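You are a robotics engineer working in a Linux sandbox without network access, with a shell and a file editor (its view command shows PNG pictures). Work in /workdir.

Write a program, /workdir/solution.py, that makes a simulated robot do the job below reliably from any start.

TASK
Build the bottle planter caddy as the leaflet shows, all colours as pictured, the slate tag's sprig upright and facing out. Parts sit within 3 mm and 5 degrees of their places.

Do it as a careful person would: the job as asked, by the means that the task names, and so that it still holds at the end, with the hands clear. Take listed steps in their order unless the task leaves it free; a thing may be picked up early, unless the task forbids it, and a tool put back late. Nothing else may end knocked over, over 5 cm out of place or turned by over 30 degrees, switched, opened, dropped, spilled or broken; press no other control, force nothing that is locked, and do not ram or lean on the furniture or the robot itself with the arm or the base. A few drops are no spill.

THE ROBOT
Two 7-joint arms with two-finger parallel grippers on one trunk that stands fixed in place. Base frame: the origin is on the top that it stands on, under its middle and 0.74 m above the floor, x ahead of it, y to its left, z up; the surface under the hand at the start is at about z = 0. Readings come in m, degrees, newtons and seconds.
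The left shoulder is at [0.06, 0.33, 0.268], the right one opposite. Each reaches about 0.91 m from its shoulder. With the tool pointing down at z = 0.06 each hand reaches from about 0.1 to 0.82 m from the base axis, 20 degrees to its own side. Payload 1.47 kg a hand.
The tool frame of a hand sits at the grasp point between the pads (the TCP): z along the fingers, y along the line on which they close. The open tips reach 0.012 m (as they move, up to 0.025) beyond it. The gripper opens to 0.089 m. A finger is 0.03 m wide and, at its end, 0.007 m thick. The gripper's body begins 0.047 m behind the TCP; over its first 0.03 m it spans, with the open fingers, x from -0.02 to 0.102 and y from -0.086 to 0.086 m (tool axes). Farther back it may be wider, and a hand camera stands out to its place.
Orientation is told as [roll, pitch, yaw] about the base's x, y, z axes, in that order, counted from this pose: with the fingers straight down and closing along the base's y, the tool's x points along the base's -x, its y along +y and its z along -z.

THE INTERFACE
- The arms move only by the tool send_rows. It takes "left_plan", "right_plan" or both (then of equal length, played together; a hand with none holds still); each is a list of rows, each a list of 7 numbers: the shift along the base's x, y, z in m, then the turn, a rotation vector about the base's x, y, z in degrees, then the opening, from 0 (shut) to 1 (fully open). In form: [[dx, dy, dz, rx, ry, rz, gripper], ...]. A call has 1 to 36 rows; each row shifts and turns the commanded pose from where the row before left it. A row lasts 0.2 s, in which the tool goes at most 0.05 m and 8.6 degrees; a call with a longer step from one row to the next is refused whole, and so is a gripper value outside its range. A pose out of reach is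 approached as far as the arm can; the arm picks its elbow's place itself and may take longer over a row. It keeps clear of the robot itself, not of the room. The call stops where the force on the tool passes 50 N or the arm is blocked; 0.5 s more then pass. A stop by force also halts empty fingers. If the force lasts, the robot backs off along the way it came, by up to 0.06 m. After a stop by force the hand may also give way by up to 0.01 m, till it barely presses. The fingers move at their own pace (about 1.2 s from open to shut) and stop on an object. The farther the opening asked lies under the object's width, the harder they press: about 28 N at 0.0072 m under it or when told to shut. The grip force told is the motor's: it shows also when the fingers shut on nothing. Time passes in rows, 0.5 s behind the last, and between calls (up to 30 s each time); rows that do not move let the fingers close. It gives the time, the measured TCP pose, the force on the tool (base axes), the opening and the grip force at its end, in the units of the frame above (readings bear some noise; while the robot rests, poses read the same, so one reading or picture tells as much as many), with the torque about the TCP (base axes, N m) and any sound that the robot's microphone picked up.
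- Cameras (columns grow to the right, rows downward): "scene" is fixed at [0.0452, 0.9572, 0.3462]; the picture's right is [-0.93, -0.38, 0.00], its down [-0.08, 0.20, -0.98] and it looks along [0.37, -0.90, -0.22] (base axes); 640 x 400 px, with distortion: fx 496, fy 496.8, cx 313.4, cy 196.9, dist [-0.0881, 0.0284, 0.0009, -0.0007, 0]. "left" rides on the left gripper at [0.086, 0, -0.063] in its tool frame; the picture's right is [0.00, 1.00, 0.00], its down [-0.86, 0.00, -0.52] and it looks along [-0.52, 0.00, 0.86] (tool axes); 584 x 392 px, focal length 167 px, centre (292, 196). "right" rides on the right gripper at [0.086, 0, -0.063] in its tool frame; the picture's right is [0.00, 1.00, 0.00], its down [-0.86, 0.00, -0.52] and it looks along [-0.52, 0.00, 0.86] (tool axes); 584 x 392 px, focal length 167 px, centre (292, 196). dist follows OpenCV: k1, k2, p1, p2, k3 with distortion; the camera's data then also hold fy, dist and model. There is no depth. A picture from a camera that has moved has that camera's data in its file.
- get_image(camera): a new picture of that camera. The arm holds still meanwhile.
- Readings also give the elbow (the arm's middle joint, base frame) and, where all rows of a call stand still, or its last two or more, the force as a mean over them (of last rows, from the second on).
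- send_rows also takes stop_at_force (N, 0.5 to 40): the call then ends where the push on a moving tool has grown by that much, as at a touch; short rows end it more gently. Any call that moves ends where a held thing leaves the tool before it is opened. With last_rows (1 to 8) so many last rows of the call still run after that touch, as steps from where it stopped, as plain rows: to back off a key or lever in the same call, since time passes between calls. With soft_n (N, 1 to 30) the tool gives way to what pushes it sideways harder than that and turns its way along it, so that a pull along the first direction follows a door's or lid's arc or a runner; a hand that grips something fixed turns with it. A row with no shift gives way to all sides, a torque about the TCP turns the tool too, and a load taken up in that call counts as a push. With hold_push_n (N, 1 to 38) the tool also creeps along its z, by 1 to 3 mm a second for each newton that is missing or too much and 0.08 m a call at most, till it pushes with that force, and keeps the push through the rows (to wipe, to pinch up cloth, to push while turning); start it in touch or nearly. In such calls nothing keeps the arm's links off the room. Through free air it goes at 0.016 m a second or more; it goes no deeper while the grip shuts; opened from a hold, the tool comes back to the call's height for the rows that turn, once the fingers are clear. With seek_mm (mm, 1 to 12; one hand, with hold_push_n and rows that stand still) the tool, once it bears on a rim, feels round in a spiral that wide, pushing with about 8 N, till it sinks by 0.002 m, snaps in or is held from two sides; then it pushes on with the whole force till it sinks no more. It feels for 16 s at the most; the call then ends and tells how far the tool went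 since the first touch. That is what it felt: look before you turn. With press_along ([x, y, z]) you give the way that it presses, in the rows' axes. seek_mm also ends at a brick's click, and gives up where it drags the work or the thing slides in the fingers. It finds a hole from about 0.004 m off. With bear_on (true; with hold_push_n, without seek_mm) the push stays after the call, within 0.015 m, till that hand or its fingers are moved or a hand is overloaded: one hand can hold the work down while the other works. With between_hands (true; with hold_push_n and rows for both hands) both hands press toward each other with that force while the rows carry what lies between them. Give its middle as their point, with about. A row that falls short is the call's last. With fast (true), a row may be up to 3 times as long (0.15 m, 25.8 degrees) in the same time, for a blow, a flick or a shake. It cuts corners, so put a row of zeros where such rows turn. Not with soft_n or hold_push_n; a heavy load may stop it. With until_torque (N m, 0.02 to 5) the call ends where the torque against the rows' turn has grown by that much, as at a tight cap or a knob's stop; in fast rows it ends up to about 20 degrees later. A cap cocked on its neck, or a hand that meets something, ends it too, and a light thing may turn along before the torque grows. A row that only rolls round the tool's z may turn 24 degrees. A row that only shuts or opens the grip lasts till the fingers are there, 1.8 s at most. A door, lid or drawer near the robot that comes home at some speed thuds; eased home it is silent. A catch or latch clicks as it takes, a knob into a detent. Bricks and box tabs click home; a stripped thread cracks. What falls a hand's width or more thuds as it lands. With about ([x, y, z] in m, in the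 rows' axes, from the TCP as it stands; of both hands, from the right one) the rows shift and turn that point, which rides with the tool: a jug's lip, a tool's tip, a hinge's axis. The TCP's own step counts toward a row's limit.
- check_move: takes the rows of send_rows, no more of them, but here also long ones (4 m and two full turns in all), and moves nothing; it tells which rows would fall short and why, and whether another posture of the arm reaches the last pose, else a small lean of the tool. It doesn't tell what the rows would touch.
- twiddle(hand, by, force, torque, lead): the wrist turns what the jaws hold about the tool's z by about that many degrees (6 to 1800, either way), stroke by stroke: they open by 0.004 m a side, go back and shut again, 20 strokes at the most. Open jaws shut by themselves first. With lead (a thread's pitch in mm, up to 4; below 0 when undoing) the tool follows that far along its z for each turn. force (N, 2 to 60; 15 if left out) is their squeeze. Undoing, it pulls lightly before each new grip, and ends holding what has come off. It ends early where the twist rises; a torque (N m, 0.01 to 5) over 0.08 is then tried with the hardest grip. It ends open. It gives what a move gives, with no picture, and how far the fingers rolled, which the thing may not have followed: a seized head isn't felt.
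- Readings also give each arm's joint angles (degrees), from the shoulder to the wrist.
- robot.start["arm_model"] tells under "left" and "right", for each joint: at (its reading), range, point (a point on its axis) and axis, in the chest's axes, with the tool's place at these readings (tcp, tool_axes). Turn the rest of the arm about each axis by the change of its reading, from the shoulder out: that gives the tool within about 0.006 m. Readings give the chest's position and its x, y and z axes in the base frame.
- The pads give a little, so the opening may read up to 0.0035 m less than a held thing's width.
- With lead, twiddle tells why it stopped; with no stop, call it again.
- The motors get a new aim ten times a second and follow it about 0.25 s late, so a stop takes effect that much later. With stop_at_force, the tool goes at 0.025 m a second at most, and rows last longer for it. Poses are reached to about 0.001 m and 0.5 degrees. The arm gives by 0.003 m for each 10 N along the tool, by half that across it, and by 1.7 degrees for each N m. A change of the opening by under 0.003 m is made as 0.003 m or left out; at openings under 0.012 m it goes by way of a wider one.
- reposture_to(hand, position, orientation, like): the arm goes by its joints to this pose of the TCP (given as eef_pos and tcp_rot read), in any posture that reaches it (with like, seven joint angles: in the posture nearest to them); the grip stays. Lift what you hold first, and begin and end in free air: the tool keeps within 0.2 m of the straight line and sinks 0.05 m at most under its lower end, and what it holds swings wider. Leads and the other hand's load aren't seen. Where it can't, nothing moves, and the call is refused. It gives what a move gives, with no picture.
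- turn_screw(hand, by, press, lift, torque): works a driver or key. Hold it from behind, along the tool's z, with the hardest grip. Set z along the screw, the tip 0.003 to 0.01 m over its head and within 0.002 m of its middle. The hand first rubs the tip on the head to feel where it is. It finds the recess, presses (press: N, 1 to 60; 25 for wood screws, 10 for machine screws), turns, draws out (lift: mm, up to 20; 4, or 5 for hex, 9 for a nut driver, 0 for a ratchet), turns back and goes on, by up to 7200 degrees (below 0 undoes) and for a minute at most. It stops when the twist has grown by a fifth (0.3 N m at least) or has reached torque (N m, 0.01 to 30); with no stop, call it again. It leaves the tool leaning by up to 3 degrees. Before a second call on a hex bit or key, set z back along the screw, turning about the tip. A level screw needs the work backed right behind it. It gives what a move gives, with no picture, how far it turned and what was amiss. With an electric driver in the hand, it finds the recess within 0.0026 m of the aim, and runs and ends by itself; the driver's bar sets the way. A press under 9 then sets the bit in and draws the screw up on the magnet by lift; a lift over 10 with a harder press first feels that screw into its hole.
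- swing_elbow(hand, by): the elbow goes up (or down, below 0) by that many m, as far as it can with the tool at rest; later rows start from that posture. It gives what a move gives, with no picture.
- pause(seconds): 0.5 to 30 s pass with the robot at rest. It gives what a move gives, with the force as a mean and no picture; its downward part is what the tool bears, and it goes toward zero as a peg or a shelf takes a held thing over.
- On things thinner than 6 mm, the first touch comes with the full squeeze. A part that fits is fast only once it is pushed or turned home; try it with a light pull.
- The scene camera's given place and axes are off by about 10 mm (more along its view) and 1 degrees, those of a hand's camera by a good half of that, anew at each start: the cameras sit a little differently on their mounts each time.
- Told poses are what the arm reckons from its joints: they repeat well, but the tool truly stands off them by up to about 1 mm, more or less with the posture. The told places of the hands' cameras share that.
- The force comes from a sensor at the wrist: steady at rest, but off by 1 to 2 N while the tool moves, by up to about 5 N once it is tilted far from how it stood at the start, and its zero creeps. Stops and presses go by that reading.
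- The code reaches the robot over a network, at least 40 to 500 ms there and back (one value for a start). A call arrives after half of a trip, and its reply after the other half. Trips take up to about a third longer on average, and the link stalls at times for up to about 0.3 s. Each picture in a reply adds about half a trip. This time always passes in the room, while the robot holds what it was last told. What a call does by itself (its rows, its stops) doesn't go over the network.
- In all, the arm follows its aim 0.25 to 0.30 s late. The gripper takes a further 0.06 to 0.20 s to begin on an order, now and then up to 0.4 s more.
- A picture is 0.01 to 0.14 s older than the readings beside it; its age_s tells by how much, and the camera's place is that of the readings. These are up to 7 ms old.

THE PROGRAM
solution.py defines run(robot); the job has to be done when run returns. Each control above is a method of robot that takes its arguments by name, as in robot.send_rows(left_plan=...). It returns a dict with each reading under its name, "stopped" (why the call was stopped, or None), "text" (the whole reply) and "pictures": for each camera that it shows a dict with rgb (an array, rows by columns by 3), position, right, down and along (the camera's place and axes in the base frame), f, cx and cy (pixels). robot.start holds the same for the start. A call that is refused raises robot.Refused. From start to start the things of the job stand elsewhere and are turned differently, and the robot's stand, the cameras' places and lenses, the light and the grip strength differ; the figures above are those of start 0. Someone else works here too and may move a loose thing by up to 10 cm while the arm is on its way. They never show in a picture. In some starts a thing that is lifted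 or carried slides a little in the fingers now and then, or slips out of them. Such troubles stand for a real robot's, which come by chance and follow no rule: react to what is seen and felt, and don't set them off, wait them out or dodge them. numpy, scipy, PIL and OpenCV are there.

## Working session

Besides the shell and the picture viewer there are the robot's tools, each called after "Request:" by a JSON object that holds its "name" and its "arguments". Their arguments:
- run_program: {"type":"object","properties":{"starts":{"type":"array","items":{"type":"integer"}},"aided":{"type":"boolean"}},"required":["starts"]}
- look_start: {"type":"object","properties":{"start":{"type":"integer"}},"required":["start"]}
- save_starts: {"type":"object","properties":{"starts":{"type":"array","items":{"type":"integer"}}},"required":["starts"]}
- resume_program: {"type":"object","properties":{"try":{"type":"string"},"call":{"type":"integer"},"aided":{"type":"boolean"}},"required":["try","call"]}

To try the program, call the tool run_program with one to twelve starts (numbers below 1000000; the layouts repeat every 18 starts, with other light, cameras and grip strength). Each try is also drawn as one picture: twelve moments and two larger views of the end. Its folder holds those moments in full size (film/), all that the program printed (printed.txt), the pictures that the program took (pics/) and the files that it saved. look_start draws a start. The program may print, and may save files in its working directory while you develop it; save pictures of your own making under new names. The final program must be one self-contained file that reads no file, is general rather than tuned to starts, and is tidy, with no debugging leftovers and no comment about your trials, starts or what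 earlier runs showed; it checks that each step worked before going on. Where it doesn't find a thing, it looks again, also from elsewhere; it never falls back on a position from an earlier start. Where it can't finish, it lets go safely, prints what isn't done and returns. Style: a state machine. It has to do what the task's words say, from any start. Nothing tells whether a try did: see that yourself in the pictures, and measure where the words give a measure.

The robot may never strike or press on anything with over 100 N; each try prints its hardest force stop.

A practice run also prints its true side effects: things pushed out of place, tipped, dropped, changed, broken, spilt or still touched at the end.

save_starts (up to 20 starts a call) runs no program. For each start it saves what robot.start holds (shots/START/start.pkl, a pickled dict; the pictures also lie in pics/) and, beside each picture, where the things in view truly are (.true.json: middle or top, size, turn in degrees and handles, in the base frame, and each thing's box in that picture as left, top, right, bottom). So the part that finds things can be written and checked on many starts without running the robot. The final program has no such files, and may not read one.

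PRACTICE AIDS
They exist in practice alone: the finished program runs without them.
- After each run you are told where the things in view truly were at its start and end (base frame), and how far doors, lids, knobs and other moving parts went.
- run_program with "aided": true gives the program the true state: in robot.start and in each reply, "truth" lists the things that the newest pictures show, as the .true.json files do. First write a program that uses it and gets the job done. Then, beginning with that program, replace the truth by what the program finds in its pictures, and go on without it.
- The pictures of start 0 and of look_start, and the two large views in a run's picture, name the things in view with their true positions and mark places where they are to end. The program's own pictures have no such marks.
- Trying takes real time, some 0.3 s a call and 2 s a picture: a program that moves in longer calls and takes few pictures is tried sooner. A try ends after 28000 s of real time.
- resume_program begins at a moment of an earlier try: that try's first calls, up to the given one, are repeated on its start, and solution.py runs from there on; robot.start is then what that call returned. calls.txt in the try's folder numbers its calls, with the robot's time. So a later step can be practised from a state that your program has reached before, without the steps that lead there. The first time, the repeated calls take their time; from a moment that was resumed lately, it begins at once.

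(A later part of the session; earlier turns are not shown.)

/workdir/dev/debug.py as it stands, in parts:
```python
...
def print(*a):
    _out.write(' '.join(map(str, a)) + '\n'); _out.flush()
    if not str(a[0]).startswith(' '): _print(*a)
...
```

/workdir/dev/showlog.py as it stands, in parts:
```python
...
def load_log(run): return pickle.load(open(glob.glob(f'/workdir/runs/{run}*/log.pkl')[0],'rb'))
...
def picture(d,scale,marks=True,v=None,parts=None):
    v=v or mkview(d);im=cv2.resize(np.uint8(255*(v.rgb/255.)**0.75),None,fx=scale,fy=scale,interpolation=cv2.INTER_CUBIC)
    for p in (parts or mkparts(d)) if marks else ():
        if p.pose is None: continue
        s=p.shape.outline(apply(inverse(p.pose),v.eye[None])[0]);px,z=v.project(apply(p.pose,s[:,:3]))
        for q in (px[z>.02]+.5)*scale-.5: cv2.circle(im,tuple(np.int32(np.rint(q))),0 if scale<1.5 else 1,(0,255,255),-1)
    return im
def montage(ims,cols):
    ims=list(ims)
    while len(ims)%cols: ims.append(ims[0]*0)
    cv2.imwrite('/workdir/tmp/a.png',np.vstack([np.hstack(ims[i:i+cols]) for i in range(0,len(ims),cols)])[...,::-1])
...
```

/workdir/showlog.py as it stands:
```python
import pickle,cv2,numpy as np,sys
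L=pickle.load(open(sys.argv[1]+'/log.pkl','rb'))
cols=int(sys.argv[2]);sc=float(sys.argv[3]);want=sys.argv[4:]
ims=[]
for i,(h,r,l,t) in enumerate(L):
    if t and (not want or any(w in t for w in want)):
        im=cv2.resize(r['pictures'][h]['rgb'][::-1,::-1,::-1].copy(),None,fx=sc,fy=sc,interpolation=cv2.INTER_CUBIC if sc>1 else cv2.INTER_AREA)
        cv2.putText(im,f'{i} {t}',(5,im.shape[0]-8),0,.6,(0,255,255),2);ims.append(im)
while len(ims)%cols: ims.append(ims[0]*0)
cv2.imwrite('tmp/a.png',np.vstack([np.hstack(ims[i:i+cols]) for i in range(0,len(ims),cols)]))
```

Request:
{"name": "run_program", "arguments": {"starts": [0,2,4,5,7,11,13,14], "aided": true}}

```text
start 0: the program ran to its end; ended at 794 s after 508 calls; force stops 0; side effects: none; picture: runs/012_start0/film.png
truly, at the start (base frame, m): caddy base middle [0.314, 0.068, 0.017], turned 83.0 degrees; green bottle cup middle [0.458, 0.424, 0.035], turned -175.0 degrees; green bottle neck middle [0.528, 0.295, 0.04], turned -98.0 degrees; green succulent middle [0.582, -0.26, 0.031], turned -115.0 degrees; amber bottle cup middle [0.463, 0.197, 0.035], turned 173.0 degrees; amber bottle neck middle [0.211, 0.331, 0.04], turned -123.0 degrees; purple succulent middle [0.198, -0.203, 0.031], turned -116.0 degrees; blue bottle cup middle [0.122, 0.239, 0.035], turned -94.0 degrees; blue bottle neck middle [0.344, 0.406, 0.04], turned -176.0 degrees; yellow succulent middle [0.383, -0.163, 0.031], turned -94.0 degrees; end board middle [0.365, -0.3, 0.115], turned 0.0 degrees; end board middle [0.435, -0.3, 0.115], turned 0.0 degrees; handle bar middle [0.465, -0.032, 0.019], turned -81.0 degrees; engraved slate tag middle [0.295, -0.3, 0.037], turned -90.0 degrees; red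 lantern pane middle [0.442, -0.408, 0.071], turned -90.0 degrees; green lantern pane middle [0.392, -0.408, 0.071], turned -90.0 degrees
truly, at the end (base frame, m): caddy base middle [0.314, 0.068, 0.017], turned 83.0 degrees; green bottle cup middle [0.298, 0.0, 0.049], turned 118.0 degrees; green bottle neck middle [0.298, 0.0, 0.072], turned -147.0 degrees; green succulent middle [0.298, 0.0, 0.111], turned -74.0 degrees; amber bottle cup middle [0.306, 0.07, 0.049], turned 147.0 degrees; amber bottle neck middle [0.307, 0.069, 0.071], turned 150.0 degrees; purple succulent middle [0.306, 0.07, 0.111], turned -94.0 degrees; blue bottle cup middle [0.315, 0.139, 0.049], turned 0.0 degrees; blue bottle neck middle [0.315, 0.139, 0.072], turned 127.0 degrees; yellow succulent middle [0.315, 0.139, 0.111], turned -51.0 degrees; end board middle [0.328, 0.189, 0.117], turned 83.0 degrees; end board middle [0.299, -0.053, 0.117], turned 83.0 degrees; handle bar middle [0.314, 0.068, 0.207], turned -97.0 degrees; engraved slate tag middle [0.353, 0.063, 0.039], turned 84.0 degrees; battery tea light middle [0.27, -0.535, 0.019], turned -90.0 degrees; amber lantern pane middle [0.292, -0.408, 0.071], turned -90.0 degrees
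truly, parts that move: door lever turns from 0 (shut) to 40 (open) degrees: -0 at the start, -0 to -0 on the way, -0 at the end
The caddy is built.
sim 794.2 real 1303 views 132

start 2: the program ran to its end; ended at 791 s after 496 calls; force stops 0; side effects: none; picture: runs/012_start2/film.png
truly, at the start (base frame, m): caddy base middle [0.277, 0.054, 0.017], turned -97.0 degrees; green bottle cup middle [0.253, 0.265, 0.035], turned -93.0 degrees; green bottle neck middle [0.381, 0.317, 0.04], turned -85.0 degrees; green succulent middle [0.107, 0.033, 0.031], turned 116.0 degrees; amber bottle cup middle [0.487, 0.391, 0.035], turned 157.0 degrees; amber bottle neck middle [0.225, 0.441, 0.04], turned 78.0 degrees; purple succulent middle [0.418, -0.131, 0.031], turned 94.0 degrees; blue bottle cup middle [0.138, 0.249, 0.035], turned -118.0 degrees; blue bottle neck middle [0.3, 0.461, 0.04], turned -100.0 degrees; yellow succulent middle [0.044, -0.096, 0.031], turned 34.0 degrees; end board middle [0.331, -0.237, 0.115], turned -2.0 degrees; end board middle [0.401, -0.239, 0.115], turned -2.0 degrees; handle bar middle [0.428, 0.079, 0.019], turned -92.0 degrees; engraved slate tag middle [0.261, -0.235, 0.037], turned -92.0 degrees; planter leaflet middle [0.576, 0.071, 0.133], turned -90.0 degrees; handle rest middle [0.428, 0.079, 0.006], turned -92.0 degrees
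truly, at the end (base frame, m): caddy base middle [0.277, 0.054, 0.017], turned -97.0 degrees; green bottle cup middle [0.293, 0.122, 0.049], turned -121.0 degrees; green bottle neck middle [0.293, 0.122, 0.071], turned -121.0 degrees; green succulent middle [0.293, 0.122, 0.111], turned 159.0 degrees; amber bottle cup middle [0.285, 0.053, 0.049], turned 100.0 degrees; amber bottle neck middle [0.285, 0.053, 0.072], turned -19.0 degrees; purple succulent middle [0.285, 0.053, 0.111], turned 98.0 degrees; blue bottle cup middle [0.277, -0.017, 0.049], turned -150.0 degrees; blue bottle neck middle [0.276, -0.017, 0.072], turned 173.0 degrees; yellow succulent middle [0.277, -0.017, 0.111], turned -3.0 degrees; end board middle [0.263, -0.064, 0.117], turned 83.0 degrees; end board middle [0.201, 0.186, 0.045], turned 83.0 degrees; handle bar middle [0.277, 0.06, 0.192], turned -97.0 degrees; engraved slate tag middle [0.238, 0.058, 0.039], turned -97.0 degrees; lantern base middle [0.285, -0.62, 0.081], turned -90.0 degrees; battery tea light middle [0.22, -0.485, 0.019], turned -90.0 degrees
truly, parts that move: door lever turns from 0 (shut) to 40 (open) degrees: -0 at the start, -0 to -0 on the way, -0 at the end
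left end board: the right hand did not arrive (stopped in row 8 (right hand): the held thing left the tool; the commanded pose is now the measured one)
The caddy is built.
sim 791.4 real 1318 views 131

start 4: the program ran to its end; ended at 767 s after 524 calls; force stops 0; side effects: none; picture: runs/012_start4/film.png
truly, at the start (base frame, m): caddy base middle [0.187, 0.519, 0.017], turned 147.0 degrees; green bottle cup middle [0.381, 0.718, 0.035], turned -71.0 degrees; green bottle neck middle [0.504, 0.845, 0.04], turned -58.0 degrees; green succulent middle [0.532, 0.153, 0.031], turned -23.0 degrees; amber bottle cup middle [0.415, 0.904, 0.035], turned 40.0 degrees; amber bottle neck middle [0.224, 0.805, 0.04], turned -170.0 degrees; purple succulent middle [0.248, 0.33, 0.031], turned -53.0 degrees; blue bottle cup middle [0.135, 0.705, 0.035], turned -75.0 degrees; blue bottle neck middle [0.33, 0.91, 0.04], turned 103.0 degrees; yellow succulent middle [0.2, 0.19, 0.031], turned 104.0 degrees; end board middle [0.36, 0.219, 0.115], turned 3.0 degrees; end board middle [0.429, 0.223, 0.115], turned 3.0 degrees; handle bar middle [0.418, 0.436, 0.019], turned -78.0 degrees; engraved slate tag middle [0.29, 0.216, 0.037], turned -87.0 degrees; green lantern pane middle [0.392, 0.092, 0.071], turned -90.0 degrees; blue lantern pane middle [0.342, 0.092, 0.071], turned -90.0 degrees
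truly, at the end (base frame, m): caddy base middle [0.187, 0.519, 0.017], turned 147.0 degrees; green bottle cup middle [0.24, 0.473, 0.049], turned -84.0 degrees; green bottle neck middle [0.24, 0.473, 0.071], turned -62.0 degrees; green succulent middle [0.24, 0.473, 0.111], turned 33.0 degrees; amber bottle cup middle [0.182, 0.512, 0.049], turned -13.0 degrees; amber bottle neck middle [0.183, 0.512, 0.072], turned 177.0 degrees; purple succulent middle [0.183, 0.512, 0.111], turned 3.0 degrees; blue bottle cup middle [0.124, 0.551, 0.049], turned -89.0 degrees; blue bottle neck middle [0.125, 0.551, 0.071], turned 110.0 degrees; yellow succulent middle [0.125, 0.551, 0.111], turned -139.0 degrees; end board middle [0.288, 0.452, 0.117], turned 147.0 degrees; end board middle [0.085, 0.586, 0.117], turned 146.0 degrees; handle bar middle [0.186, 0.519, 0.207], turned -33.0 degrees; engraved slate tag middle [0.208, 0.552, 0.039], turned 146.0 degrees
purple succulent: the left hand did not arrive (out of reach)
purple succulent: no way to fetch it and set it down
purple succulent: no way to fetch it and set it down
purple succulent: no way to fetch it and set it down
yellow succulent: no way to fetch it and set it down
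yellow succulent: no way to fetch it and set it down
The caddy is built.
sim 766.5 real 1401 views 114

start 5: the program ran to its end; ended at 748 s after 523 calls; force stops 0; side effects: none; picture: runs/012_start5/film.png
truly, at the start (base frame, m): caddy base middle [0.317, 0.118, 0.017], turned -94.0 degrees; green bottle cup middle [0.179, 0.28, 0.035], turned 157.0 degrees; green bottle neck middle [0.41, 0.492, 0.04], turned -62.0 degrees; green succulent middle [0.197, 0.037, 0.031], turned 97.0 degrees; amber bottle cup middle [0.198, 0.186, 0.035], turned 105.0 degrees; amber bottle neck middle [0.233, 0.446, 0.04], turned 115.0 degrees; purple succulent middle [0.24, -0.096, 0.031], turned -154.0 degrees; blue bottle cup middle [0.317, 0.528, 0.035], turned 0.0 degrees; blue bottle neck middle [0.527, 0.406, 0.04], turned -90.0 degrees; yellow succulent middle [0.435, -0.086, 0.031], turned 136.0 degrees; end board middle [0.365, -0.2, 0.115], turned 0.0 degrees; end board middle [0.435, -0.2, 0.115], turned 0.0 degrees; handle bar middle [0.457, 0.156, 0.019], turned -104.0 degrees; engraved slate tag middle [0.295, -0.2, 0.037], turned -90.0 degrees; end board rack middle [0.365, -0.2, 0.015], turned -90.0 degrees; red lantern pane middle [0.442, -0.308, 0.071], turned -90.0 degrees
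truly, at the end (base frame, m): caddy base middle [0.317, 0.118, 0.017], turned -94.0 degrees; green bottle cup middle [0.331, 0.187, 0.049], turned 153.0 degrees; green bottle neck middle [0.331, 0.187, 0.071], turned -116.0 degrees; green succulent middle [0.331, 0.187, 0.111], turned 133.0 degrees; amber bottle cup middle [0.325, 0.117, 0.049], turned 81.0 degrees; amber bottle neck middle [0.325, 0.116, 0.071], turned 40.0 degrees; purple succulent middle [0.325, 0.116, 0.111], turned -129.0 degrees; blue bottle cup middle [0.319, 0.047, 0.049], turned -85.0 degrees; blue bottle neck middle [0.32, 0.047, 0.071], turned -153.0 degrees; yellow succulent middle [0.318, 0.049, 0.111], turned 132.0 degrees; end board middle [0.326, 0.239, 0.117], turned 85.0 degrees; end board middle [0.307, -0.004, 0.117], turned 85.0 degrees; handle bar middle [0.317, 0.117, 0.207], turned -94.0 degrees; engraved slate tag middle [0.278, 0.121, 0.039], turned -95.0 degrees; grooved post middle [0.393, -0.72, 0.075], turned -90.0 degrees; lantern base middle [0.335, -0.57, 0.081], turned -90.0 degrees
truly, parts that move: door lever turns from 0 (shut) to 40 (open) degrees: -0 at the start, -0 to -0 on the way, -0 at the end
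The caddy is built.
sim 748.0 real 1265 views 138

start 7: the program did not end by itself; ended at 90 s after 72 calls; force stops 0; side effects: none; picture: runs/012_start7/film.png
truly, at the start (base frame, m): caddy base middle [0.31, 0.21, 0.017], turned -90.0 degrees; green bottle cup middle [0.172, 0.197, 0.035], turned 32.0 degrees; green bottle neck middle [0.25, 0.632, 0.04], turned 147.0 degrees; green succulent middle [0.442, 0.001, 0.031], turned -60.0 degrees; amber bottle cup middle [0.366, 0.405, 0.035], turned -75.0 degrees; amber bottle neck middle [0.527, 0.509, 0.04], turned -159.0 degrees; purple succulent middle [0.537, -0.119, 0.031], turned -153.0 degrees; blue bottle cup middle [0.265, 0.443, 0.035], turned -160.0 degrees; blue bottle neck middle [0.181, 0.384, 0.04], turned -4.0 degrees; yellow succulent middle [0.343, 0.005, 0.031], turned 41.0 degrees; end board middle [0.365, -0.1, 0.115], turned 0.0 degrees; end board middle [0.435, -0.1, 0.115], turned 0.0 degrees; handle bar middle [0.445, 0.2, 0.019], turned -87.0 degrees; engraved slate tag middle [0.295, -0.1, 0.037], turned -90.0 degrees; red lantern pane middle [0.442, -0.208, 0.071], turned -90.0 degrees; green lantern pane middle [0.392, -0.208, 0.071], turned -90.0 degrees
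truly, at the end (base frame, m): caddy base middle [0.31, 0.21, 0.017], turned -90.0 degrees; green bottle cup middle [0.172, 0.197, 0.035], turned 32.0 degrees; green bottle neck middle [0.25, 0.632, 0.04], turned 147.0 degrees; green succulent middle [0.442, 0.001, 0.031], turned -60.0 degrees; amber bottle cup middle [0.366, 0.405, 0.035], turned -75.0 degrees; amber bottle neck middle [0.527, 0.509, 0.04], turned -159.0 degrees; purple succulent middle [0.537, -0.119, 0.031], turned -153.0 degrees; blue bottle cup middle [0.265, 0.443, 0.035], turned -160.0 degrees; blue bottle neck middle [0.181, 0.384, 0.04], turned -4.0 degrees; yellow succulent middle [0.343, 0.005, 0.031], turned 41.0 degrees; end board middle [0.365, -0.1, 0.115], turned 0.0 degrees; end board middle [0.435, -0.1, 0.115], turned 0.0 degrees; handle bar middle [0.445, 0.2, 0.019], turned -87.0 degrees; engraved slate tag middle [0.295, -0.1, 0.037], turned -90.0 degrees; lantern leaflet middle [0.624, -0.47, 0.133], turned -90.0 degrees; grooved post middle [0.392, -0.62, 0.075], turned -90.0 degrees

start 11: the program ran to its end; ended at 1321 s after 829 calls; force stops 0; side effects: none; picture: runs/012_start11/film.png
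truly, at the start (base frame, m): caddy base middle [0.31, 0.11, 0.017], turned -90.0 degrees; green bottle cup middle [0.347, 0.316, 0.035], turned -141.0 degrees; green bottle neck middle [0.192, 0.361, 0.04], turned 35.0 degrees; green succulent middle [0.445, -0.052, 0.031], turned -112.0 degrees; amber bottle cup middle [0.442, 0.257, 0.035], turned -58.0 degrees; amber bottle neck middle [0.469, 0.51, 0.04], turned 140.0 degrees; purple succulent middle [0.303, -0.09, 0.031], turned 159.0 degrees; blue bottle cup middle [0.344, 0.521, 0.035], turned -26.0 degrees; blue bottle neck middle [0.222, 0.498, 0.04], turned 102.0 degrees; yellow succulent middle [0.592, -0.16, 0.031], turned -175.0 degrees; end board middle [0.365, -0.2, 0.115], turned 0.0 degrees; end board middle [0.435, -0.2, 0.115], turned 0.0 degrees; handle bar middle [0.18, 0.127, 0.007], turned 104.0 degrees; engraved slate tag middle [0.295, -0.2, 0.037], turned -90.0 degrees; red lantern pane middle [0.442, -0.308, 0.071], turned -90.0 degrees; green lantern pane middle [0.392, -0.308, 0.071], turned -90.0 degrees
truly, at the end (base frame, m): caddy base middle [0.31, 0.11, 0.017], turned -90.0 degrees; green bottle cup middle [0.318, 0.18, 0.049], turned -171.0 degrees; green bottle neck middle [0.318, 0.18, 0.071], turned -13.0 degrees; green succulent middle [0.319, 0.178, 0.11], turned -101.0 degrees; amber bottle cup middle [0.318, 0.11, 0.049], turned -4.0 degrees; amber bottle neck middle [0.318, 0.11, 0.071], turned 65.0 degrees; purple succulent middle [0.318, 0.112, 0.111], turned 176.0 degrees; blue bottle cup middle [0.318, 0.04, 0.049], turned -110.0 degrees; blue bottle neck middle [0.318, 0.04, 0.071], turned 2.0 degrees; yellow succulent middle [0.318, 0.038, 0.111], turned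 173.0 degrees; end board middle [0.31, 0.232, 0.117], turned 90.0 degrees; end board middle [0.31, -0.012, 0.117], turned 90.0 degrees; handle bar middle [0.31, 0.11, 0.207], turned 90.0 degrees; engraved slate tag middle [0.271, 0.11, 0.039], turned -90.0 degrees; grooved post middle [0.392, -0.72, 0.075], turned -90.0 degrees; lantern base middle [0.335, -0.57, 0.081], turned -90.0 degrees
truly, parts that move: door lever turns from 0 (shut) to 40 (open) degrees: -0 at the start, -0 to -0 on the way, -0 at the end
yellow succulent: it is not where it was
left end board: it does not go in
left end board: it does not go in
The caddy is built.
sim 1320.5 real 2322 views 210

start 13: the program ran to its end; ended at 712 s after 437 calls; force stops 0; side effects: none; picture: runs/012_start13/film.png
truly, at the start (base frame, m): caddy base middle [0.297, 0.207, 0.017], turned -93.0 degrees; green bottle cup middle [0.567, 0.582, 0.035], turned -33.0 degrees; green bottle neck middle [0.452, 0.44, 0.04], turned 63.0 degrees; green succulent middle [0.185, -0.166, 0.031], turned 42.0 degrees; amber bottle cup middle [0.347, 0.596, 0.035], turned -84.0 degrees; amber bottle neck middle [0.364, 0.425, 0.04], turned -139.0 degrees; purple succulent middle [0.181, 0.166, 0.031], turned -165.0 degrees; blue bottle neck middle [0.228, 0.524, 0.04], turned 170.0 degrees; yellow succulent middle [0.144, 0.09, 0.031], turned -92.0 degrees; end board middle [0.381, -0.083, 0.115], turned 4.0 degrees; end board middle [0.451, -0.079, 0.115], turned 4.0 degrees; handle bar middle [0.442, 0.131, 0.018], turned -68.0 degrees; engraved slate tag middle [0.311, -0.088, 0.037], turned -86.0 degrees; planter leaflet middle [0.631, 0.17, 0.133], turned -90.0 degrees; end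 board rack middle [0.381, -0.083, 0.015], turned -86.0 degrees; red lantern pane middle [0.442, -0.208, 0.071], turned -90.0 degrees
truly, at the end (base frame, m): caddy base middle [0.297, 0.207, 0.017], turned -93.0 degrees; green bottle cup middle [0.308, 0.276, 0.049], turned -66.0 degrees; green bottle neck middle [0.309, 0.276, 0.071], turned 30.0 degrees; green succulent middle [0.308, 0.276, 0.111], turned 109.0 degrees; amber bottle cup middle [0.305, 0.206, 0.049], turned -158.0 degrees; amber bottle neck middle [0.304, 0.206, 0.071], turned 178.0 degrees; purple succulent middle [0.305, 0.206, 0.111], turned -148.0 degrees; blue bottle cup middle [0.302, 0.136, 0.049], turned -148.0 degrees; blue bottle neck middle [0.302, 0.135, 0.071], turned 77.0 degrees; yellow succulent middle [0.302, 0.136, 0.111], turned -64.0 degrees; end board middle [0.381, -0.083, 0.115], turned 4.0 degrees; end board middle [0.451, -0.079, 0.115], turned 4.0 degrees; handle bar middle [0.442, 0.131, 0.018], turned -68.0 degrees; engraved slate tag middle [0.305, -0.161, 0.057], turned 10.0 degrees; grooved post middle [0.392, -0.62, 0.075], turned -90.0 degrees; post rack middle [0.365, -0.62, 0.015], turned -90.0 degrees
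slate tag: no way to set it down as it is held
slate tag: no way to set it down as it is held
slate tag: no way to set it down as it is held
slate tag: no way to set it down as it is held
slate tag: no way to set it down as it is held
slate tag: no way to set it down as it is held
slate tag: no way to set it down as it is held
slate tag: no way to set it down as it is held
Not done: slate tag, left end board, right end board, handle.
sim 711.5 real 1160 views 95

start 14: the program ran to its end; ended at 1140 s after 701 calls; force stops 0; side effects: none; picture: runs/012_start14/film.png
truly, at the start (base frame, m): caddy base middle [0.311, 0.017, 0.017], turned -90.0 degrees; green bottle cup middle [0.203, 0.001, 0.035], turned 110.0 degrees; green bottle neck middle [0.38, 0.234, 0.04], turned -158.0 degrees; green succulent middle [0.579, -0.248, 0.031], turned 124.0 degrees; amber bottle cup middle [0.101, 0.179, 0.035], turned -38.0 degrees; amber bottle neck middle [0.445, 0.354, 0.021], turned -112.0 degrees; purple succulent middle [0.214, -0.238, 0.031], turned 24.0 degrees; blue bottle cup middle [0.105, 0.077, 0.035], turned 150.0 degrees; blue bottle neck middle [0.281, 0.37, 0.052], turned -101.0 degrees; yellow succulent middle [0.477, -0.154, 0.031], turned -97.0 degrees; end board middle [0.365, -0.3, 0.115], turned 0.0 degrees; end board middle [0.435, -0.3, 0.115], turned 0.0 degrees; handle bar middle [0.413, 0.011, 0.019], turned -90.0 degrees; engraved slate tag middle [0.295, -0.3, 0.037], turned -90.0 degrees; red lantern pane middle [0.442, -0.408, 0.071], turned -90.0 degrees; green lantern pane middle [0.392, -0.408, 0.071], turned -90.0 degrees
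truly, at the end (base frame, m): caddy base middle [0.311, 0.017, 0.017], turned -90.0 degrees; green bottle cup middle [0.319, 0.087, 0.049], turned 116.0 degrees; green bottle neck middle [0.319, 0.087, 0.072], turned 171.0 degrees; green succulent middle [0.318, 0.087, 0.111], turned 173.0 degrees; amber bottle cup middle [0.319, 0.017, 0.049], turned -51.0 degrees; amber bottle neck middle [0.319, 0.017, 0.071], turned 157.0 degrees; purple succulent middle [0.319, 0.016, 0.111], turned 53.0 degrees; blue bottle cup middle [0.319, -0.054, 0.049], turned 170.0 degrees; blue bottle neck middle [0.319, -0.054, 0.071], turned -167.0 degrees; yellow succulent middle [0.319, -0.055, 0.111], turned -68.0 degrees; end board middle [0.365, -0.3, 0.115], turned 0.0 degrees; end board middle [0.435, -0.3, 0.115], turned 0.0 degrees; handle bar middle [0.413, 0.011, 0.019], turned -90.0 degrees; engraved slate tag middle [0.295, -0.3, 0.037], turned -90.0 degrees; battery tea light middle [0.27, -0.535, 0.019], turned -90.0 degrees; amber lantern pane middle [0.292, -0.408, 0.071], turned -90.0 degrees
truly, parts that move: door lever turns from 0 (shut) to 40 (open) degrees: -0 at the start, -0 to -0 on the way, -0 at the end
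green cup: it is not where it was
yellow succulent: it does not go in
yellow succulent: it does not go in
yellow succulent: it does not go in
Not done: yellow succulent, slate tag, left end board, right end board, handle.
sim 1140.0 real 1954 views 178
```

```bash
cd /workdir/runs; cat 012_start7/printed.txt | tail -5; tail -3 012_start7/log.txt | cut -c1-200; free -m; for n in 0 2 4 5 11 13 14; do echo "== $n"; grep -E '^  (check|seated\?|board)' 012_start$n/log.txt | sed 's/  */ /g' | tr '\n' ';' | cut -c1-1300; echo; done
```

```text
    #70 view 29
    #71 t90 r n4 d[ -17. -112.    0.] r[-7.4 14.9 18.1] g89 -> p[ 562.4 -463.9  351.2] w88.8 F[-0.1 -0.1  0.8] j[ -36   18   28   73   -8   97 -114] 
    #72 view 30
               total        used        free      shared  buff/cache   available
Mem:            3987         419        3336          13         492        3567
Swap:              0           0           0
== 0
 seated? [0.1 0.4] 0.1; check green cup [0.4 0.5] 0.78 0.24; seated? [0.7 0.3] 0.2; check amber cup [0.6 0.5] 0.77 0.31; seated? [2.1 0.2] 0.4; check blue cup [0.9 0.3] 0.69 0.28; seated? [0.8 0.1] -0.4; check green neck [1.1 1.5] 0.88 0.47; seated? [1.1 0.5] -0.3; check amber neck [1.2 2.1] 0.63 0.37; seated? [1. 0.2] -0.0; check blue neck [0.9 0.8] 0.8 0.4; seated? [0.9 0.1] 0.2; check green succulent [1.1 0.2] 0.62 0.51; seated? [0.8 0.8] 0.9; check purple succulent [1.4 1.7] 0.68 0.6; seated? [1.7 0.3] 1.0; check yellow succulent [1.3 1. ] 0.57 0.4; seated? [19.5 0.4] 19.6; seated? [19.5 0.4] 19.5; seated? [19.4 0.4] 19.6; seated? [1.3 0.2] -0.6; check slate tag [0.6 0.7] 0.85 0.23; seated? [0.7 0.5] -0.9; check left end board [0.8 0.8] 0.86 0.73; seated? [19. 0.5] 19.0; seated? [19. 0.5] 19.0; seated? [18.9 0.3] 18.8; seated? [18.6 0.5] 19.1; seated?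 [3.5 0.6] -1.7; check right end board [0.5 0.6] 0.73 0.72; seated? [0.5 0.4] -0.2; check handle [0.5 0.5] 0.75 0.74;

== 2
 seated? [0.6 0.6] 0.2; check green cup [1.1 0.7] 0.8 0.32; seated? [1.8 1. ] 0.4; check amber cup [0.2 0.1] 0.74 0.35; seated? [1.2 0.2] 0.9; check blue cup [0.8 0.9] 0.67 0.35; seated? [0.7 0.3] -0.6; check green neck [1.3 1. ] 0.9 0.39; seated? [1.1 0.3] 0.2; check amber neck [0.6 1.5] 0.73 0.41; seated? [0.9 0.2] -0.0; check blue neck [0.9 0.5] 0.82 0.33; seated? [2.4 1.3] 2.0; check green succulent [0.5 1.7] 0.49 0.57; seated? [1.7 0.5] 1.7; check purple succulent [1.5 1.4] 0.54 0.46; seated? [1.1 0.5] 0.7; check yellow succulent [0.5 1.1] 0.58 0.42; seated? [1.7 0.7] -1.7; check slate tag [1.2 1.6] 0.95 0.59; seated? [1.3 0.2] -0.6; check left end board [1.6 1.2] 0.45 0.49; seated? [0.9 0.3] -0.8; check right end board [1.1 0.2] 0.96 0.62; seated? [3.4 1.8] -2.5; seated? [4.8 2.3] -2.9; seated? [4.3 2.4] -2.5; seated? [4.4 2.4] -3.7; seated? [3.1 1.3] -3.0; check handle [1.2 2.1] 0.24 0.61;

== 4
 seated? [0.4 0.2] -0.3; check green cup [0.6 0.7] 0.77 0.28; seated? [0.2 0.4] -1.2; check amber cup [0.6 0.7] 0.72 0.25; seated? [0.6 0.4] -0.8; check blue cup [0.8 0.8] 0.67 0.46; seated? [1.3 0.1] -0.9; check green neck [1.1 0.6] 0.87 0.53; seated? [0.9 0.2] -0.4; check amber neck [0.5 0.6] 0.81 0.45; seated? [1.3 0.3] -1.1; check blue neck [1.7 1.1] 0.85 0.43; seated? [0.9 0.9] 0.7; check green succulent [0.7 2.1] 0.43 0.55; seated? [1.4 0.2] 0.7; check purple succulent [1.3 0.9] 0.63 0.76; seated? [1.4 1.2] 0.1; check yellow succulent [0.7 3.5] 0.54 0.65; seated? [1.2 0.1] -1.4; check slate tag [0.4 0.4] 0.93 0.59; seated? [1.1 0.4] -0.7; check left end board [0.9 0.5] 0.81 0.71; seated? [2. 0.4] -0.5; check right end board [0.5 0.2] 0.94 0.61;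 seated? [1.5 0.5] 0.5; check handle [0.9 0.5] 0.84 0.67;

== 5
 seated? [20.1 0.4] 19.0; seated? [18.8 0.4] 18.7; seated? [1.1 0.2] 0.0; check green cup [1.5 1. ] 0.71 0.18; seated? [1.2 0.8] -0.4; check amber cup [1.7 1.2] 0.67 0.26; seated? [1. 0.2] -0.1; check blue cup [1.2 0.9] 0.63 0.35; seated? [1.2 0.3] -0.7; check green neck [1.9 1.8] 0.83 0.36; seated? [2.2 0.4] -0.5; check amber neck [1.7 1.9] 0.63 0.4; seated? [1.2 0.5] -0.9; check blue neck [2.4 1.6] 0.68 0.28; seated? [1.2 0.4] -0.7; check green succulent [1.2 1.1] 0.48 0.5; seated? [0.7 0.6] 0.8; check purple succulent [1. 1.] 0.5 0.55; seated? [3.7 0.4] 3.7; check yellow succulent [1.2 1. ] 0.51 0.54; seated? [1.5 0.6] -0.4; check slate tag [0.9 0.3] 0.9 0.46; seated? [19. 0.3] 19.1; seated? [19.1 0.2] 19.2; seated? [19.1 0.5] 19.0; seated? [19. 0.4] 18.9; seated? [18.9 0.3] 19.3; seated? [19.1 0.3] 18.9; seated? [1.7 0.5] -0.8; check left end board [1.2 0.7] 0.71 0.57; seated? [18.9 0.2] 18.9; seated? [19.2 0.3] 19.0; seated? [1.9 0.4] -1.4; check right end board [1.5 0.4] 0.89 0.56; seated? [0.9 0.5] 1.1; check handle [0.4 0.7] 0.73 0.64;

== 11
 seated? [1.1 0.4] -0.6; check green cup [1.3 0.3] 0.85 0.29; seated? [0.9 0.1] -0.8; check amber cup [1. 0.3] 0.79 0.23; seated? [16.9 0.5] 16.2; seated? [18.1 0.3] 17.7; seated? [0.5 0.1] -0.3; check blue cup [0.6 0.6] 0.78 0.27; seated? [0.7 0.6] -0.9; check green neck [1.3 0.8] 0.75 0.44; seated? [1.1 0.1] 0.0; check amber neck [0.9 0.7] 0.92 0.35; seated? [1.2 0.5] -0.9; check blue neck [1.2 1.7] 0.76 0.26; seated? [2.1 0.4] 2.2; check green succulent [0.9 1.2] 0.52 0.48; seated? [2.3 0.4] 2.5; check purple succulent [0.4 1. ] 0.52 0.34; seated? [2.6 0.5] 1.7; check yellow succulent [0.5 0.7] 0.47 0.51; seated? [19.1 0.1] 19.2; seated? [19.5 0.1] 19.1; seated?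 [19.4 0.5] 19.4; seated? [1.5 0.1] -0.8; check slate tag [0.7 0.5] 0.96 0.53; seated? [6.1 0.4] 5.9; seated? [6.4 0.7] 6.1; seated? [6.4 0.2] 5.9; seated? [6.4 0.3] 7.2; seated? [5. 0.4] 6.0; seated? [24.1 0.3] 23.6; seated? [6.4 0.4] 6.6; seated? [26.4 0.1] 26.3; seated? [5.7 0.1] 5.7; seated? [6.3 0.9] 5.6; seated? [6.3 0.4] 6.0; seated? [6.2 1.1] 6.4; seated? [7.8 0.5] 5.9; seated? [9. 0.4] 8.0; seated? [9.1 1. ] 8.9; seated? [9.3 0.3] 8.8; seated? [9.6 0.4] 9.1; seated? [10.7 0.3] 9.7; seated? [9.3 0.4] 9.6; seated? [7.3 0.7] 9.2; seated? [7.3 1. ] 7.6; seated? [8.2 0.5] 7.2; seated? [7.8 0.9] 6.4; seated? [7. 0.3]

== 13
 seated? [0.6 0.5] -0.7; check green cup [1. 0.1] 0.64 0.24; seated? [0.9 0.8] -0.1; check amber cup [0.8 0.5] 0.66 0.39; seated? [0.6 0.7] 0.5; check blue cup [0.9 0.2] 0.62 0.35; seated? [1.4 0.1] -0.9; check green neck [0.8 1.4] 0.77 0.45; seated? [1.3 0.3] 0.1; check amber neck [1.2 0.6] 0.76 0.46; seated? [2.2 0.3] -2.4; check blue neck [1.9 1.1] 0.75 0.32; seated? [0.6 0.3] -0.2; check green succulent [0.8 1.3] 0.45 0.53; seated? [0.9 0.6] 0.1; check purple succulent [0.8 0.7] 0.5 0.43; seated? [1.2 0.6] 2.0; check yellow succulent [0.4 1.2] 0.48 0.56;

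== 14
 seated? [0.7 0.3] -0.2; check green cup [1. 1.4] 0.71 0.23; seated? [19.6 0.3] 19.6; seated? [19.6 0.4] 19.5; seated? [0.7 0.3] -0.2; check amber cup [1. 0.7] 0.64 0.28; seated? [1. 0.4] 0.0; check blue cup [1.4 0.8] 0.71 0.34; seated? [0.6 0.4] -0.8; check green neck [0.8 0.8] 0.88 0.36; seated? [0.8 0.1] -0.3; check amber neck [0.7 0.5] 0.89 0.23; seated? [1.4 0.5] -0.5; check blue neck [1.2 1.6] 0.82 0.32; seated? [3.1 0.5] 2.9; check green succulent [0.3 0.9] 0.37 0.52; seated? [2.8 0.7] 2.3; check purple succulent [0.6 2.5] 0.6 0.53; seated? [4.5 0.4] 3.8; seated? [6.1 0.3] 5.5; seated? [6.7 0.2] 5.9; seated? [6.8 0.4] 6.0; seated? [7. 0.3] 6.6; seated? [7.4 0.6] 7.4; seated? [7.4 0.8] 7.5; seated? [7.6 0.5] 7.3; seated? [7.8 0.5] 7.3; seated? [8.9 0.9] 8.0; seated? [7.7 0.6] 6.8; seated? [8.2 0. ] 7.8; seated? [8.3 0.7] 7.7; seated? [8.1 0.5] 7.5; seated? [8.7 0.7] 7.9; seated? [8.4 0.3] 8.0; seated? [8.6 0.3] 8.4; seated? [8.7 0.3] 8.5; seated? [8.6 0.2] 8.3; seated? [8.5 0.4] 7.9; seated? [7.6 0.9] 7.7; seated? [7.3 0.4] 7.4; seated? [8. 0.5] 7.6; seated? [8.1 0.6] 7.4; seated? [7.9 0.5] 7.8; seated? [7.6 0.7] 7.6; seated? [7.7 0.6] 7.3; seated? [7.9 0.6] 7.8; seated? [7.7 0.5] 7.5; seated? [7.8 0.4] 7.4; seated? [8.1 0.3] 7.9; seated? [8.4 0.4] 8.1; seated? [7.7 0.6] 7.
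```

```bash
cd /workdir/runs; awk '/\[plan\] left end board/,/\[plan\] right end/' 012_start2/log.txt | cut -c1-200 | tail -n +4 | head -70
```

```text
 [approach] left end board t576 real1049
    #367 t579 r n4 d[  0.   -0.  122.1] r[ 0.  0. -0.] g89 -> p[235.9  56.9 256.6] w88.8 F[-0.2 -0.2 -0.6] j[ 88 -11 -17 124 -12  65 -97] 
    #368 t585 r n26 d[ 165.3 -296.3    0.7] r[  11.1    3.  -174.6] g89 -> p[ 401.7 -238.4  257.4] w88.8 F[-0.1 -0.4 -0.4] j[ 45 -26 -25 135 -12  69  27] 
    #369 view 99
  seen left end board 0.62 0.54 [-1.5  0.3 -1. ]
 [grip] left end board t585 real1057
    #370 t587 r n3 d[ -1.4  -0.8 -10. ] r[0.1 0.5 0.5] g60 -> p[ 399.8 -239.2  247.8] w60.0 F[-0.2 -0.3 -0.5] j[ 45 -26 -26 136 -12  68  26] 
    #371 t591 r n15 d[  0.5  -0.1 -56.5] r[-0.3 -0.2  0. ] g60 F5 -> p[ 400.6 -239.4  190.4] w60.0 F[-0.2 -0.3 -0.3] j[ 44 -22 -27 143 -12  57  26] 
    #372 t592 r n1 d[0. 0. 0.] r[0. 0. 0.] g32 -> p[ 400.8 -239.2  190.9] w44.0 F[-0.4 -0.5  0.5] j[ 44 -22 -27 142 -12  58  26] 
    #373 view 100
  held left end board 0.63 [ 0.3 -1.8 -0.2  0.4  0.3  0. ]
    #374 t596 r n9 d[ 0.   0.  86.7] r[-0.  0.  0.] g32 -> p[ 400.4 -239.3  277.9] w44.0 F[ 0.  -0.3 -1. ] j[ 45 -27 -25 131 -11  73  27] 
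 [carry] left end board t596 real1068
    #375 check every row is in reac
    #376 t598 r n3 d[-0.  0. 60.] r[ 0. -0. -0.] g32 -> p[ 400.1 -239.6  337.1] w44.0 F[-0.3 -0.2 -1.3] j[ 46 -27 -24 122 -11  83  27] 
    #377 t600 r n16 d[-110.1  415.6    0.8] r[-0.3  0.1 84.5] g32 -> p[409.6 -45.7 337.8] w32.0 F[ 0.1 -0.5 -0.3] j[ 58  -5 -18 104  -2  81   1] stopped in row 8 (right hand): the held thing left the 
    !! ['heard: thud']
left end board: the right hand did not arrive (stopped in row 8 (right hand): the held thing left the tool; the commanded pose is now the measured one)
 [recover] left end board t600 real1073
    #378 t601 r n1 d[0. 0. 0.] r[ 0.  0. -0.] g53 -> p[410.  -45.8 337.6] w52.8 F[-0.2 -0.5 -0.3] j[ 58  -5 -18 104  -2  81   1] 
    #379 t602 r n2 d[ 0.  0. 10.] r[0. 0. 0.] g53 -> p[409.9 -45.8 347.9] w52.8 F[ 0.1 -0.4 -0.2] j[ 58  -5 -18 102  -2  82   1] 
 [choose] left end board t602 real1075
 [search] left end board t602 real1075
    #380 t607 r n18 d[-1. -1.  0.] r[  0.6   0.8 119.4] g89 -> p[407.7 -47.2 347.5] w88.8 F[ 0.  -0.4 -0.6] j[  60   -6  -19  103   -2   81 -118] 
    #381 t608 r n3 d[   1.2    0.4 -117.5] r[-0.   0.2 -0.1] g89 -> p[409.4 -46.9 230.5] w88.8 F[-0.1 -0.5 -0.6] j[  58   -3  -19  120   -1   63 -118] 
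    #382 view 101
    #383 t613 r n18 d[-0.5  0.1  0. ] r[   0.2   -0.1 -119.9] g89 -> p[409.4 -47.2 230.2] w88.8 F[ 0.  -0.3 -0.3] j[ 51  -3 -12 121  -1  62   0] 
    #384 view 102
    #385 t618 r n18 d[-0.5  0.4  0. ] r[   0.2    0.3 -119.9] g89 -> p[409.4 -47.3 230.2] w88.8 F[-0.1 -0.5 -0.4] j[ 44  -3  -5 121   0  62 120] 
    #386 view 103
 [choose] left end board t618 real1090
 [plan] left end board t618 real1090
    #387 check every row is in reac
  option right 0.3 open 0.028 [[424.0, 33.0, 187.0, 86.0, 0.0, 0.0], [555.0, 65.0, 191.0, 108.0, 0.0, 0.0]]
 [approach] left end board t618 real1092
    #388 t622 r n1 d[-0.  -0.  26.7] r[-0.  0.  0.] g89 -> p[409.  -47.1 256.4] w88.8 F[-0.2 -0.3 -0.3] j[ 44  -5  -5 117   0  67 120] 
    #389 t624 r n3 d[  8.2 -54.1   0.5] r[ 0.   0.3 20.1] g89 -> p[ 417.1 -100.8  258.4] w88.8 F[ 0.  -0.1 -0.4] j[ 42  -9  -9 122  -1  67  94] 
    #390 view 104
  seen left end board 0.43 0.54 [-0.3  0.7 -0.3]
 [grip] left end board t624 real1096
    #391 t625 r n3 d[ -0.4   0.  -10. ] r[-0.1 -0.1 -1.1] g28 -> p[ 417.1 -100.8  247.4] w27.6 F[-0.1 -0.4 -0.1] j[ 42  -9  -9 123  -1  65  95] 
    #392 t629 r n16 d[ -0.4   0.  -60.8] r[-0.  -0.1  0.5] g28 F5 -> p[ 416.1 -100.9  187. ] w27.6 F[-0.1 -0.3 -0.3] j[ 41  -6  -8 130  -1  55  95] 
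    #393 t631 r n1 d[0. 0. 0.] r[0. 0. 0.] g0 -> p[ 416.  -100.9  186.6] w12.0 F[ 0.  -0.2 -0.5] j[ 41  -6  -8 130  -1  55  95] 
    #394 view 105
  held left end board 0.88 [-1.4 -0.3  1.1  0.1 -0.3 -0. ]
    #395 t634 r n9 d[ 0.   0.  89.5] r[0. 0. 0.] g0 -> p[ 415.8 -101.   276.5] w12.0 F[ 0.1 -0.5 -1.3] j[ 45 -10 -11 120  -2  70  96] 
 [carry] left end board t634 real1105
    #396 check every row is in reac
    #397 t636 r n3 d[ 0.  0. 60.] r[ 0.  0. -0.] g0 -> p[ 416.2 -101.1  335.7] w12.0 F[-0.3 -0.1 -1.3] j[ 45 -11 -11 110  -2  80  96] 
    #398 t639 r n11 d[-125.5  275.5    0.8] r[-0.2 -0.2 55.2] g0 -> p[290. 175. 337.] w12.0 F[ 0.1 -0.3 -1.1] j[60 16  6 79 -2 85 73] 
    #399 t641 r n3 d[  0.7  -0.6 -61.1] r[-0.  -0.1 -0.3] g0 -> p[291.  174.1 276.6] w12.0 F[-0.1  0.  -1. ] j[59 15  6 90 -2 74 73] 
    #400 view 106
  held left end board 0.8 [ 0.2  0.3 -0.1 -0.1  0.2 -0. ]
  base 0.85 [ 0.5  0.1  0.  -0.  -0.  -0.1]
 [seat] left end board t641 real1115
    #401 t642 r n1 d[ 0.7  0.4 -2. ] r[0.  0.1 0.2] g0 -> p[291.9 174.8 274.4] w12.0 F[ 0.1 -0.3 -1.2] j[59 15  6 90 -2 74 73] 
    #402 t645 r n11 d[ -0.2  -0.3 -54.9] r[0.1 0.1 0.2] g0 F4 -> p[291.8 174.9 220.3] w12.0 F[-0.4 -0.4  2. ] j[62 16  3 97 -1 66 72] 
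    #403 view 107
  held left end board 0.81 [ 1.2 -0.3  0.4  0.   0.5 -0. ]
  base 0.85 [-0.3  0.3 -0.   0.   0.  -0.1]
    #404 t647 r n1 d[ 0.1 -0.4 -4.4] r[ 0.2  0.5 -0.5] g0 -> p[292.1 174.7 220.2] w12.0 F[-0.4 -1.   7.9] j[62 16  3 97 -1 65 72] 
    #405 t648 r n1 d[-0.2 -0.2 -4.3] r[-0.1  0.5  0. ] g0 -> p[293.2 175.3 220.1] w12.0 F[-0.5 -1.8 13.3] j[62 16  3 96  0 66 72] 
    #406 t649 r n1 d[-1.3 -0.8 -4.2] r[-0.1 -0.1  0.1] g0 -> p[291.2 176.  219.8] w12.0 F[-1.8 -2.1 18.1] j[62 16  3 96 -1 66 72] 
    #407 t650 r n1 d[ 0.7 -1.5 -3.9] r[-0.   0.1 -0.3] g0 -> p[291.  174.4 218.4] w12.0 F[-3.2 -1.7 20.8] j[62 16  3 97  0 65 72] 
    #408 t655 r n21 d[  0.9   0.1 -30.5] r[-0.5 -0.2 -0.3] g0 F4 -> p[291.4 174.9 191.3] w12.0 F[-0.5 -1.   0.9] j[ 62  18   3 100  -1  61  72] stopped in row 21 (right hand): the force on the tool ch
    #409 view 108
  held left end board 0.78 [ 0.9  0.3  0.4 -0.2  0.4 -0. ]
  seated? [1.3 0.2] -0.6
 [release] left end board t655 real1140
    #410 t656 r n1 d[0. 0. 0.] r[-0. -0. -0.] g21 -> p[291.5 175.2 191.5] w21.2 F[-0.1 -0.1 -0.2] j[ 62  18   3 100  -1  61  72] 
```

```bash
cd /workdir/runs; awk '/\[plan\] left end board/,/\[plan\] right end/' 012_start11/log.txt | grep -v 'n1 d\|base' | cut -c1-150 | sed 's/j\[.*\]//' | head -42; awk '/\[plan\] left end board/,/\[plan\] right end/' 012_start11/log.txt | grep 'held\|seated' | tail -6;  awk '/\[plan\] yellow succ/,0' 012_start14/log.txt | grep  'held\|seen\|seated\|view\|option' | cut -c1-150 | head -20
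```

```text
 [plan] left end board t687 real1167
    #408 check every row is in reac
  option left 0.6 open 0.06 [[612.0, -60.0, 191.0, 60.0, -0.0, 0.0], [269.0, -21.0, 192.0, 111.0, -0.0, 0.0]]
 [approach] left end board t687 real1168
    #409 t690 l n3 d[  0.   -0.  116.9] r[-0.  0.  0.] g89 -> p[260.4 109.6 255.1] w88.9 F[ 0.8  0.9 -0.3]  
    #410 t693 l n9 d[ 104.4 -309.9    0.5] r[ 0.1 20.  -0.4] g89 -> p[ 364.5 -200.8  255.7] w88.9 F[ 0.5 -0.4  0.3] j[  80   31  -29   73   15   79 -1
    #411 view 113
  seen left end board 0.48 0.55 [ 0.1 -0.3 -0.3]
 [grip] left end board t693 real1173
    #412 t695 l n3 d[  0.1   0.3 -10. ] r[-0.4 -0.5 -0.1] g60 -> p[ 364.4 -200.1  246.4] w60.1 F[ 0.1 -0.1 -0.3] 
    #413 t699 l n15 d[  0.2  -0.4 -56.1] r[0.3 0.2 0.1] g60 F5 -> p[ 364.7 -200.   190.2] w60.1 F[ 0.5 -0.4 -0.3] j[  80   32  -27   82   15   69 -128
    #415 view 114
  held left end board 0.71 [-0.3 -1.1  1.8  0.2  0.1 -0. ]
    #416 t704 l n9 d[ 0.   0.  89.6] r[0. 0. 0.] g32 -> p[ 364.7 -200.4  280.2] w43.9 F[ 0.4 -0.1 -0.9]  
 [carry] left end board t704 real1183
    #417 check every row is in reac
    #418 t706 l n3 d[ 0.  0. 60.] r[ 0.  0. -0.] g32 -> p[ 364.2 -199.7  339.3] w43.9 F[ 0.1 -0.3 -1. ]  
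    #419 t710 l n16 d[-54.1 431.1   0.9] r[ 0.4  0.2 89.7] g32 -> p[310.2 230.5 340.8] w43.9 F[ 0.1 -0.2 -1.1]  
    #420 t712 l n3 d[ -0.1   0.9 -60.6] r[ 0.  -0.1 -0.1] g32 -> p[310.7 231.6 280.8] w43.9 F[ 0.4 -0.5 -0.8]  
    #421 view 115
  held left end board 0.83 [ 0.7  1.3  1.3 -0.3  0.2  0. ]
 [seat] left end board t712 real1194
    #423 t717 l n12 d[  0.3   0.  -55.6] r[-0.  -0.2 -0. ] g32 F4 -> p[310.4 231.4 223.2] w43.9 F[ 0.3 -0.1 -0.7]  
    #424 view 116
  held left end board 0.69 [-0.9  0.2 -0.5 -0.1 -0.3 -0. ]
    #429 t726 l n19 d[  0.2  -0.1 -28. ] r[ 0.1  0.1 -0.2] g32 F4 -> p[310.  232.  200.3] w43.9 F[-0.1 -0.3  0. ]  stopp
    #430 t728 l n7 d[ 0.4 -0.2 -9.9] r[ 0.1  0.2 -0.2] g32 F10 -> p[310.4 231.5 200.3] w43.9 F[-1.   0.2  0.7]  stopped 
    #431 view 117
  held left end board 0.66 [-0.9 -0.2 -0.2 -0.  -0.3 -0. ]
  seated? [6.1 0.4] 5.9
    #432 t730 l n5 d[ 0.   0.  22.1] r[ 0.  0. -0.] g32 -> p[310.3 231.8 222.5] w43.9 F[ 0.6  0.1 -0.7]  
    #433 view 118
  held left end board 0.64 [-0.5  0.3 -0.  -0.1 -0.1 -0. ]
    #437 t738 l n19 d[  0.3   0.4 -27.9] r[-0.1  0.1  0.3] g32 F4 -> p[309.8 230.7 200.2] w43.9 F[0.8 0.5 0.2]  stopped 
    #438 t740 l n7 d[  0.2   0.4 -10. ] r[ 0.3  0.1 -0.2] g32 F10 -> p[310.6 230.5 200.3] w43.9 F[ 0.4 -0.2  0.2]  stopp
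    #439 view 119
  held left end board 0.68 [-3.4  0.  -0.3 -0.  -1.1  0. ]
  seated? [6.4 0.7] 6.1
    #440 t742 l n5 d[ 0.   0.  21.9] r[-0.  0. -0.] g32 -> p[309.2 230.6 222.7] w43.9 F[ 0.6 -0.6 -0.8]  
    #441 view 120
  held left end board 0.67 [ 0.7 -0.5  0.3  0.   0.4 -0. ]
    #446 t751 l n19 d[  0.2  -0.1 -28.1] r[-0.2  0.   0.3] g32 F4 -> p[310.1 232.5 200.1] w43.9 F[0.4 0.3 0.4]  stopped 
  held left end board 0.85 [ 0.2  0.2  0.3  0.  -0.   0. ]
  held left end board 0.83 [-0.7 -0.1 -0.3  0.1 -0.1  0. ]
  seated? [18.   0.4] 17.7
  held left end board 0.84 [ 0.2 -0.1 -0.1 -0.1  0.1 -0. ]
  held left end board 0.79 [-0.6 -0.7  0.1  0.2 -0.2  0. ]
  seated? [1.6 0.8] -0.9
  option right 1.6 open 0.066 [[452.0, 23.0, 62.0, 187.0, 1.0, 0.0], [378.0, 47.0, 140.0, 193.0, 0.0, 0.0]]
    #343 view 95
  seen yellow succulent 0.23 0.34 [-0.1 -0.1  0.3]
    #351 view 96
  held yellow succulent 0.59 [ 0.2  0.5 -0.8 -0.2 -0.2 -0. ]
    #357 view 97
  held yellow succulent 0.5 [ 0.6 -0.1 -0.7  0.  -0.1  0. ]
    #360 view 98
  held yellow succulent 0.51 [ 0.3  0.  -0.4 -0.  -0.4 -0. ]
    #367 view 99
  held yellow succulent 0.39 [ 0.2 -0.1 -0.6  0.   0.1 -0. ]
  seated? [4.5 0.4] 3.8
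    #369 view 100
  held yellow succulent 0.58 [ 0.1  0.  -0.9 -0.  -0.3 -0. ]
    #376 view 101
  held yellow succulent 0.46 [ 0.1 -0.  -0.4 -0.  -0.  -0. ]
  seated? [6.1 0.3] 5.5
    #378 view 102
  held yellow succulent 0.68 [ 0.3 -0.2 -0.1  0.  -0.2 -0. ]
    #383 view 103
```

```bash
cd /workdir/dev; python3 - <<'EOF'
from showlog import *
L=load_log('012_start11')
ims=[picture(L['views'][i],1.6,m)[100:627,260:680] for i,m in ((114,False),(115,False),(115,True))]
montage(ims,3)
for i in (113,114,115,116,117,118,119):
    d=L['views'][i];print(i,d['tool'][:3,3].round(4),[(x['centre'],x['tilt'],x['foot_top_z']) for x in d['truth'] if x['name']=='end board'])
EOF
```

```text
113 [ 0.3645 -0.2008  0.2557] [([0.365, -0.2, 0.115], 0, [0.012, 0.217]), ([0.435, -0.2, 0.115], 0, [0.012, 0.217])]
114 [ 0.3648 -0.2001  0.1907] [([0.365, -0.2, 0.115], 0, [0.012, 0.217]), ([0.435, -0.2, 0.115], 0, [0.012, 0.217])]
115 [0.3107 0.2316 0.2808] [([0.31, 0.231, 0.202], 0, [0.1, 0.305]), ([0.435, -0.2, 0.115], 0, [0.012, 0.217])]
116 [0.3104 0.2314 0.2232] [([0.31, 0.231, 0.14], 0, [0.037, 0.242]), ([0.435, -0.2, 0.115], 0, [0.012, 0.217])]
117 [0.3104 0.2315 0.2003] [([0.31, 0.231, 0.117], 0, [0.014, 0.219]), ([0.435, -0.2, 0.115], 0, [0.012, 0.217])]
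118 [0.3103 0.2318 0.2225] [([0.311, 0.232, 0.138], 0, [0.036, 0.241]), ([0.435, -0.2, 0.115], 0, [0.012, 0.217])]
119 [0.3106 0.2305 0.2003] [([0.31, 0.231, 0.117], 1, [0.014, 0.219]), ([0.435, -0.2, 0.115], 0, [0.012, 0.217])]
```

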